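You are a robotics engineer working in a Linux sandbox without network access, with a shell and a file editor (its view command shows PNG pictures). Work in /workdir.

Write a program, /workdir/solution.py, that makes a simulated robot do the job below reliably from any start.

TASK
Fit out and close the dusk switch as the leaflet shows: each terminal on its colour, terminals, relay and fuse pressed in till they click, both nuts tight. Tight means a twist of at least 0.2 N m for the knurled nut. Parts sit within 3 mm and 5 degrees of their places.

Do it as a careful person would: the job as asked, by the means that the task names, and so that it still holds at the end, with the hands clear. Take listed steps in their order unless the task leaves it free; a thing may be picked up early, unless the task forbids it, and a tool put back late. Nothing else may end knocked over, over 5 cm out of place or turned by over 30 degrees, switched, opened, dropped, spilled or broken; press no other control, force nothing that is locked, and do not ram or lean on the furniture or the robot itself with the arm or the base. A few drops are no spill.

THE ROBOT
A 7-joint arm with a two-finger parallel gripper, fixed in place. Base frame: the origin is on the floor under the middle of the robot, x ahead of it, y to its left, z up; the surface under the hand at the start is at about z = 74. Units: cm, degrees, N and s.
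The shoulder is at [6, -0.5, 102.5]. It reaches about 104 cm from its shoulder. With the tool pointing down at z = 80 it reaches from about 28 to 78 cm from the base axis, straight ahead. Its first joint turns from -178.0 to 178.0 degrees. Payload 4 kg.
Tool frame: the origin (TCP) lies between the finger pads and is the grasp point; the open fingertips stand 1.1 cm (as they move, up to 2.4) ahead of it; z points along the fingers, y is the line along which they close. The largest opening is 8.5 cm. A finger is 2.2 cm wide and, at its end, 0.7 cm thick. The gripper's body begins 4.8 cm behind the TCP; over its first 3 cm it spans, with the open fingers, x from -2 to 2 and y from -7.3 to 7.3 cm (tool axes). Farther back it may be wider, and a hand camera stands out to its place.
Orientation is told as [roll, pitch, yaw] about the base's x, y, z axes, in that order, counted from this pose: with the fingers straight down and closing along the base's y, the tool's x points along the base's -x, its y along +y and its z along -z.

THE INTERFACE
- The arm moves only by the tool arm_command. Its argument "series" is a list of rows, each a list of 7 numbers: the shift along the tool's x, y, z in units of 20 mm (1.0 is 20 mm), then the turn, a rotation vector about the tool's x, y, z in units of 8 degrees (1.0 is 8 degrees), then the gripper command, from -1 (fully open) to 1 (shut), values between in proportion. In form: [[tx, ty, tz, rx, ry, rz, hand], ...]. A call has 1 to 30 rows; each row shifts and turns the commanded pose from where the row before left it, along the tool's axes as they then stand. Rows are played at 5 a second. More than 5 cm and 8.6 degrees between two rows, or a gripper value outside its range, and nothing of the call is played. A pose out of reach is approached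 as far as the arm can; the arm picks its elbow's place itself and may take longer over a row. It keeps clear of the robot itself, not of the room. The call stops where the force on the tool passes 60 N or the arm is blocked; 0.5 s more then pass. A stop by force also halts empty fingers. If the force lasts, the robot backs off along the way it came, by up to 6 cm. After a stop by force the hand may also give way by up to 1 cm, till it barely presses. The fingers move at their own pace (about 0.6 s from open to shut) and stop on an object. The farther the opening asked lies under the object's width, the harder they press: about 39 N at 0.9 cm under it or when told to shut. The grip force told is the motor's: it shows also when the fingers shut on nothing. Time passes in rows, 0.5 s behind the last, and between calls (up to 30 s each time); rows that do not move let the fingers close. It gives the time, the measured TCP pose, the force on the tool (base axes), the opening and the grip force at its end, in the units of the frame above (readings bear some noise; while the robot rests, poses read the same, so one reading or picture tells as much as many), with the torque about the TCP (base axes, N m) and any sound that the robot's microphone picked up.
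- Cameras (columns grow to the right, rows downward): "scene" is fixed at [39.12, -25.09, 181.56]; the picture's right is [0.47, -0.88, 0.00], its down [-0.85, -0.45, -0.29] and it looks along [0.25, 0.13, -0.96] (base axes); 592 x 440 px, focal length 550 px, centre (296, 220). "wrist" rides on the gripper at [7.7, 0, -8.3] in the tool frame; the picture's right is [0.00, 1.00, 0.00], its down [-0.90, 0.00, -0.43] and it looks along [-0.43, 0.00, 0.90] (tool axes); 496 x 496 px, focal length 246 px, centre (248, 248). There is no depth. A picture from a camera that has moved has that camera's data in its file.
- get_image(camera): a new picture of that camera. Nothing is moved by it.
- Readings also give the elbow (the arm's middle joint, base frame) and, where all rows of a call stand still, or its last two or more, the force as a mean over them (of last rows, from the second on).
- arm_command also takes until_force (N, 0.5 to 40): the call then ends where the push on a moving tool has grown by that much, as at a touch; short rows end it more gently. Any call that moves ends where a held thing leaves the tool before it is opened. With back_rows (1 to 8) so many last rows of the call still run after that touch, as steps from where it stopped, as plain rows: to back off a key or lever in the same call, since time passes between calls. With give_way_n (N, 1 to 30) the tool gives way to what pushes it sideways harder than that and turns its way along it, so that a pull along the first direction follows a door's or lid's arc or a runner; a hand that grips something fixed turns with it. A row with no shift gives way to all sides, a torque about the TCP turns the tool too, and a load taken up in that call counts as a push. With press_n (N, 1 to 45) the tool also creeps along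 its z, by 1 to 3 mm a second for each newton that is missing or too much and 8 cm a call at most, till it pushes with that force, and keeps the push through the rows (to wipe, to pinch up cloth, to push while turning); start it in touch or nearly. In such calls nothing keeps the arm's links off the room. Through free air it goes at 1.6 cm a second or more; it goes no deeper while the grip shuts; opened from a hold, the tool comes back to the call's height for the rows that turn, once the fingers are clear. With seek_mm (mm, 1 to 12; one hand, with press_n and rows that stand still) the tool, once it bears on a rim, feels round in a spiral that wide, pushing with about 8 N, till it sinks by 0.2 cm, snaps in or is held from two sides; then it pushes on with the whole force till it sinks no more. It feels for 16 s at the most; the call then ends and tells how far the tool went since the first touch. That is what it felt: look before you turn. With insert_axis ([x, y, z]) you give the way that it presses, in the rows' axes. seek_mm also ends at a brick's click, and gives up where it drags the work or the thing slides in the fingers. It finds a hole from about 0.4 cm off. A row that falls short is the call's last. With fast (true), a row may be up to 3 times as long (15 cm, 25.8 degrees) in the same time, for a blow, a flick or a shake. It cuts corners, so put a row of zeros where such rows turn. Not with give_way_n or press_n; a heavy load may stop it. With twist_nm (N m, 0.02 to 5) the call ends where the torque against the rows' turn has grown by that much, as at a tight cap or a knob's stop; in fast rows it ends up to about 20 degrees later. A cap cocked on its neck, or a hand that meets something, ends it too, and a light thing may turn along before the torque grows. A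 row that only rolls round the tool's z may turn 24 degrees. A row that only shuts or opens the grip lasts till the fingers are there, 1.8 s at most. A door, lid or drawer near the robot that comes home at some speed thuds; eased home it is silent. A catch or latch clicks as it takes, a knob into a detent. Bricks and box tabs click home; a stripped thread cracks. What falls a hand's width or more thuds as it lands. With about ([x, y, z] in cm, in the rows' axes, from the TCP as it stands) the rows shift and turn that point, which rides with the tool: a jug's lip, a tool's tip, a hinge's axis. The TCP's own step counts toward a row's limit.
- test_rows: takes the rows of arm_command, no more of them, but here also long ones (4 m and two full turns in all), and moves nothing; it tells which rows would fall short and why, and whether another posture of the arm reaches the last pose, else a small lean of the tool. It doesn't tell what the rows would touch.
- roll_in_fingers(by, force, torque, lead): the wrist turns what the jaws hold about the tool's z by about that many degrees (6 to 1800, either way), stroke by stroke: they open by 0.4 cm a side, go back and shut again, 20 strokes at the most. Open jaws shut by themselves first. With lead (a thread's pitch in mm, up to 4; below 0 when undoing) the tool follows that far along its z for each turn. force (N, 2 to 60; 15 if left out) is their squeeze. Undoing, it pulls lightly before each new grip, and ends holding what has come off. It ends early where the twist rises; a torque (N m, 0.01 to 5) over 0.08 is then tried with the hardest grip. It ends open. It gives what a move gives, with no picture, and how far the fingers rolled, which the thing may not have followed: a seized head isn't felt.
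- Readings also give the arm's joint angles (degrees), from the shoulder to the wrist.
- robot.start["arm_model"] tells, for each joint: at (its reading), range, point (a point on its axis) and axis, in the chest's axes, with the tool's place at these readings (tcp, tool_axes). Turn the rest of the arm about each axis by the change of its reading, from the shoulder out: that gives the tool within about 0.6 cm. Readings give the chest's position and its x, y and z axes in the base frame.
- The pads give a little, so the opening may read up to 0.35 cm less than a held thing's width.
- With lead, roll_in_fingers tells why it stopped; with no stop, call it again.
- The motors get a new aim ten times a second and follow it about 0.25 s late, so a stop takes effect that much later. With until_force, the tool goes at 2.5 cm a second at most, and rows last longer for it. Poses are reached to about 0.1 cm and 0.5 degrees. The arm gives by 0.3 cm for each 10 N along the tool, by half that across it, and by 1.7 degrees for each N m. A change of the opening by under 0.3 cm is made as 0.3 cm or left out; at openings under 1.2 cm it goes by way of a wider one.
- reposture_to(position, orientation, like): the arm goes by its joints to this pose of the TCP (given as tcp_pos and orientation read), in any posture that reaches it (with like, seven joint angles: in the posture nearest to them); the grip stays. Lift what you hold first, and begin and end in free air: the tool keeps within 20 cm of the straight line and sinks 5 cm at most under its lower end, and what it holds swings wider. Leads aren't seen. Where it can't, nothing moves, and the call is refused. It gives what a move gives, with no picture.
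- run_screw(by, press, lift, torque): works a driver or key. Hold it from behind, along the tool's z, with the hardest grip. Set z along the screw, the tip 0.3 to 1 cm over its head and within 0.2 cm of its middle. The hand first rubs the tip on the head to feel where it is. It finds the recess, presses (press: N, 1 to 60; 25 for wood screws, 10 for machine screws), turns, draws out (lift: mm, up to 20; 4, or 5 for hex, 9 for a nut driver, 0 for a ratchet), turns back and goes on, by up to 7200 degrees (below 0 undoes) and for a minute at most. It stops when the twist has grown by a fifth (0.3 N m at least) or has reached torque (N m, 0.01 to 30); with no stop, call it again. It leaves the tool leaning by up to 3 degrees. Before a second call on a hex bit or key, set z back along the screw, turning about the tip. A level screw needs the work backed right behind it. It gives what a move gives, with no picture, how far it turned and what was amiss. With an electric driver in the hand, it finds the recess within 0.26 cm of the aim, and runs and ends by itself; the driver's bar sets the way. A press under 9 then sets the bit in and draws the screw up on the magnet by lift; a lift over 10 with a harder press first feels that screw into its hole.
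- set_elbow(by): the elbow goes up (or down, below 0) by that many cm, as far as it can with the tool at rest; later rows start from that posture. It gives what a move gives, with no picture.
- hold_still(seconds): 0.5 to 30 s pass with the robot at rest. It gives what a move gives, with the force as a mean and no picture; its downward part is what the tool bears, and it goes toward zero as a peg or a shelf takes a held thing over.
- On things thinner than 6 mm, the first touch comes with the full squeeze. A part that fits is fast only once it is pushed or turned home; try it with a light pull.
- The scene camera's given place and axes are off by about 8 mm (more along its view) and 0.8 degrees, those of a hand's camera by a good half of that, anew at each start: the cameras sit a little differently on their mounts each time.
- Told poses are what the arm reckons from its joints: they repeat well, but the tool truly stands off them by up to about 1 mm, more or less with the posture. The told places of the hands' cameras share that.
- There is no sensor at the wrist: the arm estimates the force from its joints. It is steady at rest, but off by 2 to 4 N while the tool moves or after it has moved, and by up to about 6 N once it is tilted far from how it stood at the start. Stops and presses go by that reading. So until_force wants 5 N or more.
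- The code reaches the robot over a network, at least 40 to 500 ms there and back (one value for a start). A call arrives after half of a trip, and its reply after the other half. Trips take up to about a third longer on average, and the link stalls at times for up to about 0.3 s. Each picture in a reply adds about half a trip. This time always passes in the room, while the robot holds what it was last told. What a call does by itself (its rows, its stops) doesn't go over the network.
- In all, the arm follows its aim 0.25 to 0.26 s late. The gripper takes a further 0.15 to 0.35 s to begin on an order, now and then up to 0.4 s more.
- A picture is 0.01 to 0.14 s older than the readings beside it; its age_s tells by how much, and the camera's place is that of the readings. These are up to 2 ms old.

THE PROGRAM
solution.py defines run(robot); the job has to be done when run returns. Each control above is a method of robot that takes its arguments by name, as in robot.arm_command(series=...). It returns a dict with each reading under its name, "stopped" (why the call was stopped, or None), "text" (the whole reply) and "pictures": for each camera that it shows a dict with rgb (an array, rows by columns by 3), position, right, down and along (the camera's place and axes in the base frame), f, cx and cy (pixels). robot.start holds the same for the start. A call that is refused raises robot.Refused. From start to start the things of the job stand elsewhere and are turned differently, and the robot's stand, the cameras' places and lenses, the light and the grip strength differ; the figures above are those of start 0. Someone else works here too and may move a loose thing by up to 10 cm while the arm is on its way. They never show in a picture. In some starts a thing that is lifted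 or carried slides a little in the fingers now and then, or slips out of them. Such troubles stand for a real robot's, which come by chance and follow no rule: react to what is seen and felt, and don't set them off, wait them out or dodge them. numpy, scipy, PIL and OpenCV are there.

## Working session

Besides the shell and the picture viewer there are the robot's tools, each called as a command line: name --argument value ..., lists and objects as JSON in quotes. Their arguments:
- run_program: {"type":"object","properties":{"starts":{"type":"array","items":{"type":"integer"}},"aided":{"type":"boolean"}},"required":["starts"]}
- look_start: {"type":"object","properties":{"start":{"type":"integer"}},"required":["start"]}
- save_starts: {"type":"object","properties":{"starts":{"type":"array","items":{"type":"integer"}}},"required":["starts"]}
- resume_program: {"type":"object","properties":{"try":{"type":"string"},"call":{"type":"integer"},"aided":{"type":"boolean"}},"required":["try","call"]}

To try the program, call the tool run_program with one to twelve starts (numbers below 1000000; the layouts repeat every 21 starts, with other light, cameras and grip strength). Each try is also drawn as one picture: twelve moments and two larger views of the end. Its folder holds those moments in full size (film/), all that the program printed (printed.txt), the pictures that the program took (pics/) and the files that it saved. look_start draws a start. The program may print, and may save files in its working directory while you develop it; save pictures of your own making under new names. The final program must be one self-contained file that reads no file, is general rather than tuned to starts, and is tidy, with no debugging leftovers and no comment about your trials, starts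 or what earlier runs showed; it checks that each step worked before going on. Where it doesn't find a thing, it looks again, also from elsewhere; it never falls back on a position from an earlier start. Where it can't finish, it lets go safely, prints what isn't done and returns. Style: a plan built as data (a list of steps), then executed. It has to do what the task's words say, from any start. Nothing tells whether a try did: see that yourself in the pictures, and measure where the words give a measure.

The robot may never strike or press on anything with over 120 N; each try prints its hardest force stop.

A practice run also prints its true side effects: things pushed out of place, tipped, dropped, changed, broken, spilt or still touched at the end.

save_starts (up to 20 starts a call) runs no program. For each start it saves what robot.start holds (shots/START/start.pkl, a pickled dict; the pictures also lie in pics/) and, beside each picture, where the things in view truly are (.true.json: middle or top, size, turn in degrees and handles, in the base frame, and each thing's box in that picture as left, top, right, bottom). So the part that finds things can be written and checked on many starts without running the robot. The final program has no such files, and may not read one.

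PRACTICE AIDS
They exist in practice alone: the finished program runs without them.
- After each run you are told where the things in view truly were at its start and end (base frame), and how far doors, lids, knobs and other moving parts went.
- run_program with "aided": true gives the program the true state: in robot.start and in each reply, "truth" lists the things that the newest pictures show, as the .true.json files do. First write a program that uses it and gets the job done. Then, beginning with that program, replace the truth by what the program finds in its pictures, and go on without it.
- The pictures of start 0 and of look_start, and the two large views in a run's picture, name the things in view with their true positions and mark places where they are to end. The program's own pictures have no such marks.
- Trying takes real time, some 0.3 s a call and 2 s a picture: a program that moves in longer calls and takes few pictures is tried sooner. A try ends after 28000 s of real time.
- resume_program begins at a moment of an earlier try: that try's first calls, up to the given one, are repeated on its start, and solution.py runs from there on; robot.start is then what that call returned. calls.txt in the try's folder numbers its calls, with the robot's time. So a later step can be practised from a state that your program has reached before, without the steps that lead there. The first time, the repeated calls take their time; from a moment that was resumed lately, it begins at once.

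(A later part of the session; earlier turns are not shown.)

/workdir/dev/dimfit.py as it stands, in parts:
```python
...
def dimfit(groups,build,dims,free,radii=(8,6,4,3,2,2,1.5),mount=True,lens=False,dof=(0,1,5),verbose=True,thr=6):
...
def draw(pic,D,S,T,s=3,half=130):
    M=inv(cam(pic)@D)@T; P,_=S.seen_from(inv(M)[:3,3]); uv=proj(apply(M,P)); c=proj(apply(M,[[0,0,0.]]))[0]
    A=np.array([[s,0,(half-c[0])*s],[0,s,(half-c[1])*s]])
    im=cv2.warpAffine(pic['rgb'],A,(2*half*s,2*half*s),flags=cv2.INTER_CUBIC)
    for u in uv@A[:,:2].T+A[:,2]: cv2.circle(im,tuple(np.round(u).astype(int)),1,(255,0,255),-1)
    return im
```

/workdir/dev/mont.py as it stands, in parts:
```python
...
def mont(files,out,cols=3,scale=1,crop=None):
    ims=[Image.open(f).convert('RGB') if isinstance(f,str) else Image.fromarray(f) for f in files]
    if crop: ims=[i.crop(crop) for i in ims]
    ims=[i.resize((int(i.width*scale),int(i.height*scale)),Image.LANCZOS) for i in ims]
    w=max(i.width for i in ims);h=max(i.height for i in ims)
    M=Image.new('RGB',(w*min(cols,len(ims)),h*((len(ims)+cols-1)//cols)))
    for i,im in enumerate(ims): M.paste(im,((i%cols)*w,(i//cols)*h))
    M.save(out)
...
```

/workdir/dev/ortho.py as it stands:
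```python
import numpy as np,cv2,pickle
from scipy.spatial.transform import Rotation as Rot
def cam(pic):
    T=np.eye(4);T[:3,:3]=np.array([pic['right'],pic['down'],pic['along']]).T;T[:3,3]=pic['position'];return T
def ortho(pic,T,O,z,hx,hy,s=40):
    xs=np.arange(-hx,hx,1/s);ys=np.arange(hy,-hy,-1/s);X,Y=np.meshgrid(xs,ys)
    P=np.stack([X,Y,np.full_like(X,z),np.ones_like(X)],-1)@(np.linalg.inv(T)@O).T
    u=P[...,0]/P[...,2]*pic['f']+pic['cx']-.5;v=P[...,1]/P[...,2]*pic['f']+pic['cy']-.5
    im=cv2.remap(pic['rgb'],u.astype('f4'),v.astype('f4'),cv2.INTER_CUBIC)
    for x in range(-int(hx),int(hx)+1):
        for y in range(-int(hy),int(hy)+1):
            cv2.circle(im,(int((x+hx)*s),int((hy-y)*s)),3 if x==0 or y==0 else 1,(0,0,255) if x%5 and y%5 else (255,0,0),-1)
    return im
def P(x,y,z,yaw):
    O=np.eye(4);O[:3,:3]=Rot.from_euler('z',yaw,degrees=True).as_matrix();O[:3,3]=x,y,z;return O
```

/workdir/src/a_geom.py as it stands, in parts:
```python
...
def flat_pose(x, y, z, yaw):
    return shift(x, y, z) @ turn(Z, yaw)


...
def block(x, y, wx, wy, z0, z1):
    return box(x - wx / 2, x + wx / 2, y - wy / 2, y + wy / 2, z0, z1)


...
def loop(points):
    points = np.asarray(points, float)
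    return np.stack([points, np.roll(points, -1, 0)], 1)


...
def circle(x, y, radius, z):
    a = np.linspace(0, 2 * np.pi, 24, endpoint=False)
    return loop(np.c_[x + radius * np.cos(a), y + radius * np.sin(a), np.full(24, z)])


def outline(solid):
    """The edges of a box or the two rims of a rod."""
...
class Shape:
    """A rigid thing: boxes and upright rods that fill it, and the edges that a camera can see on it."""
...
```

View /tmp/m.png

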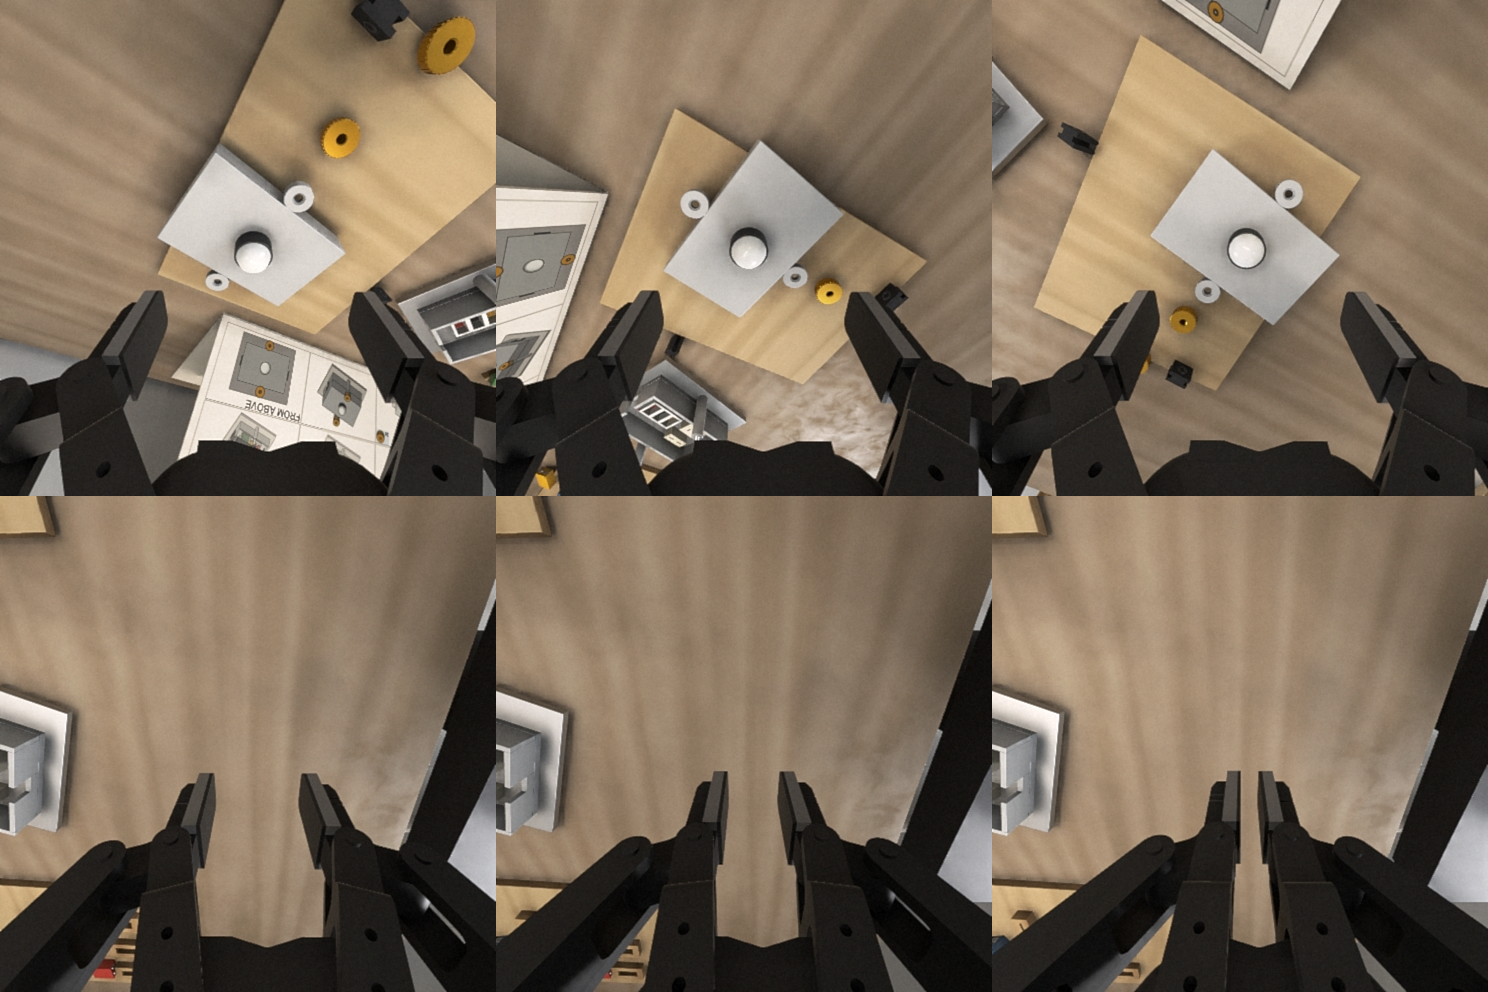

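```bash
cd /workdir/dev; cat > f3.py <<'EOF'
from fitcase import *
import glob,json,cv2
dims,TD=pickle.load(open('case.pkl','rb'))
dims.update(px=17.03,py=13.57,pz=.95,ox=14.03,oy=9.02,ix=13.2,iy=8.2,fz=1.61,wz=3.98,nz=2.39,nw=1.6,sy=5.6,postz=5.92,sz=8.08,rx=3,ry=1.5,rw=3.25,rh=2.64,rz=2.78,ux=3,uy=-2.2,uw=3.24,uh=1.44,uz=2.78,bx=-2.1,bw=5.24,bh=3.25,pitch=1.7)
G=[];GL=[]
for f,(T,D),l in zip(('004_start7','004_start8'),TD,(flat_pose(63.1,-31,74.9,-86),flat_pose(68.3,-29.7,74.9,82))):
    L=pickle.load(open(f'/workdir/runs/{f}/log.pkl','rb')); G.append(dict(views=[l['pic'] for l in L if l['tag']=='case'],T=T,D=D))
    GL.append(dict(views=[l['pic'] for l in L if l['tag']=='lid'],T=l))
dimfit(G,build,dims,[],radii=(2,2,1.5))
pickle.dump((dims,[(g['T'],g['D']) for g in G]),open('/workdir/dev/case.pkl','wb'))
for g,h in zip(G,GL): h['D']=g['D']
def lid(d):
    g=type('D',(),d)
    S=[block(0,0,g.x,g.y,0,g.z),rod(0,0,g.cr,g.z,g.cz)]; E=[outline(S[0]),outline(S[1])]
    for s in(-1,1): S+=[rod(0,s*g.ey,g.er,g.e0,g.ez)]; E+=[circle(0,s*g.ey,g.er,g.ez),circle(0,s*g.ey,g.hr,g.ez)]
    return Shape(S,E)
d=dict(x=14,y=9,z=2.4,cr=1.45,cz=4.0,ey=5.6,er=1.15,e0=1.9,ez=2.4,hr=.45)
d=dimfit(GL,lid,d,[k for k in d if k!='e0'],radii=(8,6,5,4,3,3,2,2,1.5),mount=False)
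ims=[draw(GL[1]['views'][i],GL[1]['D'],lid(d),GL[1]['T'],2,110) for i in(0,2,3)]
def load(f):
    p=json.load(open(f[:-4]+'.json')); p['rgb']=cv2.imread(f)[...,::-1].copy(); return p
F=[load(f) for f in sorted(glob.glob('/workdir/runs/003_start7/pics/*wrist.png'))[1:]]
D=G[0]['D']
def part(views,T,b,d,free,dof=(0,1,5)):
    g=[dict(views=views,T=T,D=D,dof=dof)]; d=dimfit(g,b,d,free,radii=(5,4,3,3,2,2,1.5),mount=False,thr=4); return [draw(v,D,b(d),g[0]['T'],5,44) for v in views[:3]]
def grom(d):
    g=type('D',(),d); return Shape([box(-g.x/2,-g.gx/2,-g.y/2,g.y/2,0,g.z),box(g.gx/2,g.x/2,-g.y/2,g.y/2,0,g.z),box(-g.gx/2,g.gx/2,-g.gy/2,g.gy/2,0,g.z)],spacing=.1)
d=dict(x=1.3,y=2.4,z=2,gx=.6,gy=1.5); ims+=part(F[0:4],flat_pose(44.7,-24.7,74.9,150),grom,d,list(d))
def nut(d):
    g=type('D',(),d); return Shape([rod(0,0,g.r,0,g.z)],marks=[circle(0,0,g.h,g.z)])
d=dict(r=1.3,z=1.5,h=.3); ims+=part(F[23:27],flat_pose(45.9,-38.9,74.9,0),nut,d,list(d))
mont(ims,'/tmp/m.png',3)
EOF
python3 f3.py
```

```text
med [0.162 0.274 0.155 0.323 0.199 0.097 0.138 0.205 0.173 0.143 0.162 0.181 0.17  0.129 0.245 0.171 0.218 0.123] lens [0. 0. 0. 0.]
{}
[59.752 -4.811 74.   ] 167.16 0.0 mount [-0.079  0.261 -0.203] [ 0.007 -0.068 -0.466]
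[63.236  0.177 74.   ] 158.31 0.0 mount [-0.458  0.19   0.4  ] [-0.06  -0.217 -0.555]
med [0.182 0.187 0.238 0.173 0.53  0.245 0.099 0.314] lens [0. 0. 0. 0.]
{'x': 13.991, 'y': 8.991, 'z': 2.774, 'cr': 1.443, 'cz': 4.395, 'ey': 5.613, 'er': 1.155, 'ez': 2.714, 'hr': 0.336}
[ 63.131 -30.985  74.9  ] -86.18 0.0 mount [-0.079  0.261 -0.203] [ 0.007 -0.068 -0.466]
[ 68.354 -29.736  74.9  ] 82.22 0.0 mount [-0.458  0.19   0.4  ] [-0.06  -0.217 -0.555]
med [0.465 0.235 0.244 0.332] lens [0. 0. 0. 0.]
{'x': 1.257, 'y': 2.384, 'z': 1.899, 'gx': 0.511, 'gy': 1.54}
[ 44.651 -24.693  74.9  ] 149.72 0.0 mount [-0.079  0.261 -0.203] [ 0.007 -0.068 -0.466]
med [0.411 0.31  0.226 0.367] lens [0. 0. 0. 0.]
{'r': 1.33, 'z': 1.414, 'h': 0.326}
[ 45.927 -38.855  74.9  ] 0.12 0.0 mount [-0.079  0.261 -0.203] [ 0.007 -0.068 -0.466]
```

View /tmp/m.png

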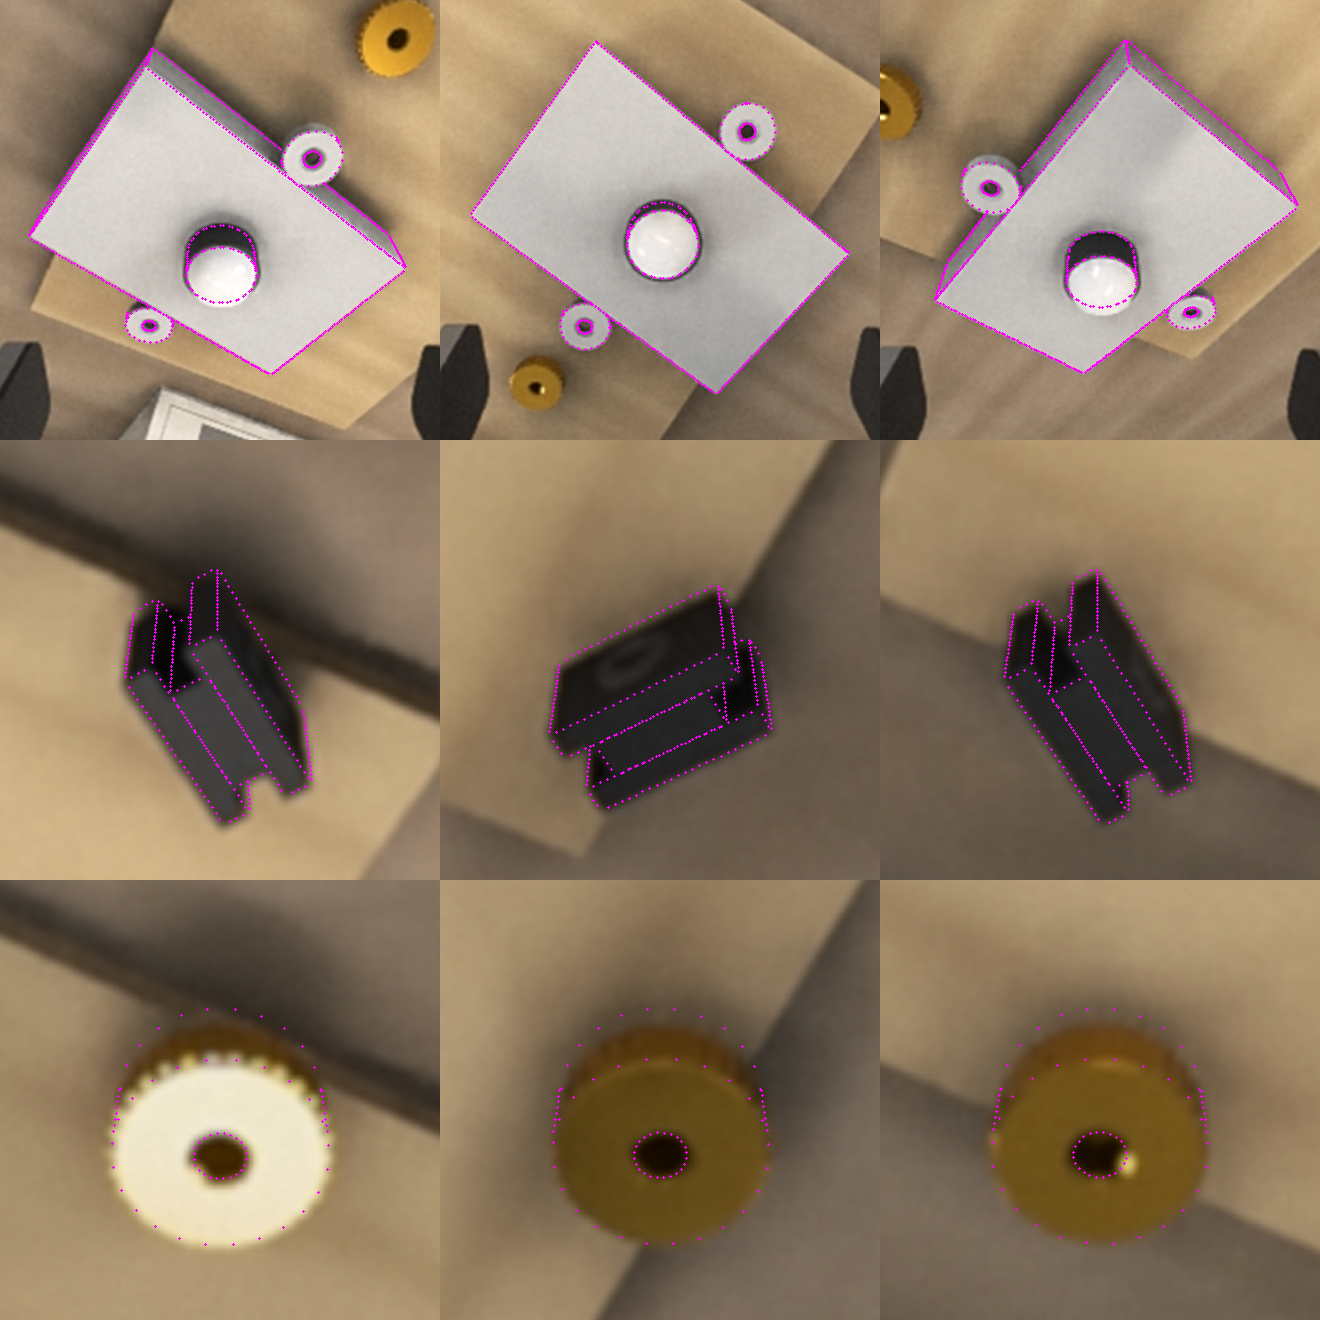

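```bash
cd /workdir/dev; cat > f4.py <<'EOF'
from fitcase import *
import glob,json,cv2
from ortho import ortho
dims,TD=pickle.load(open('case.pkl','rb')); D=TD[0][1]
def load(f):
    p=json.load(open(f[:-4]+'.json')); p['rgb']=cv2.imread(f)[...,::-1].copy(); return p
F=[load(f) for f in sorted(glob.glob('/workdir/runs/003_start7/pics/*wrist.png'))]
F2=[load(f) for f in sorted(glob.glob('/workdir/runs/002_start7/pics/*wrist.png'))]
def leaf(d):
    g=type('D',(),d); w=g.w/2
    return Shape([box(30,31,30,31,-5,-4)],[loop([(-w,g.y0,g.z0),(w,g.y0,g.z0),(w,g.y1,g.z1),(-w,g.y1,g.z1)])],spacing=.4)
G=[dict(views=F2[1:7],T=flat_pose(85.1,-2.6,74,-89),D=D,dof=(0,5))]
d=dict(w=42,y0=-9.6,z0=.2,y1=5,z1=26.5)
d=dimfit(G,leaf,d,list(d),radii=(30,25,20,15,10,8,6,5,4,3,3,2),mount=False)
ims=[draw(F2[i],D,leaf(d),G[0]['T'],1,248) for i in(1,2,5)]
O=flat_pose(58.6,21.3,74,-88)
ims+=[ortho(F[i],cam(F[i])@D,O,2.0,12.4,12.4,20) for i in(14,15,18)]
mont(ims,'/tmp/m.png',3)
EOF
python3 f4.py
```

```text
med [0.181 0.213 0.064 0.588 0.224 0.25 ] lens [0. 0. 0. 0.]
{'w': 42.94, 'y0': -9.216, 'z0': -0.29, 'y1': 6.268, 'z1': 26.484}
[85.048 -2.6   74.   ] -88.98 0.0 mount [-0.079  0.261 -0.203] [ 0.007 -0.068 -0.466]
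```

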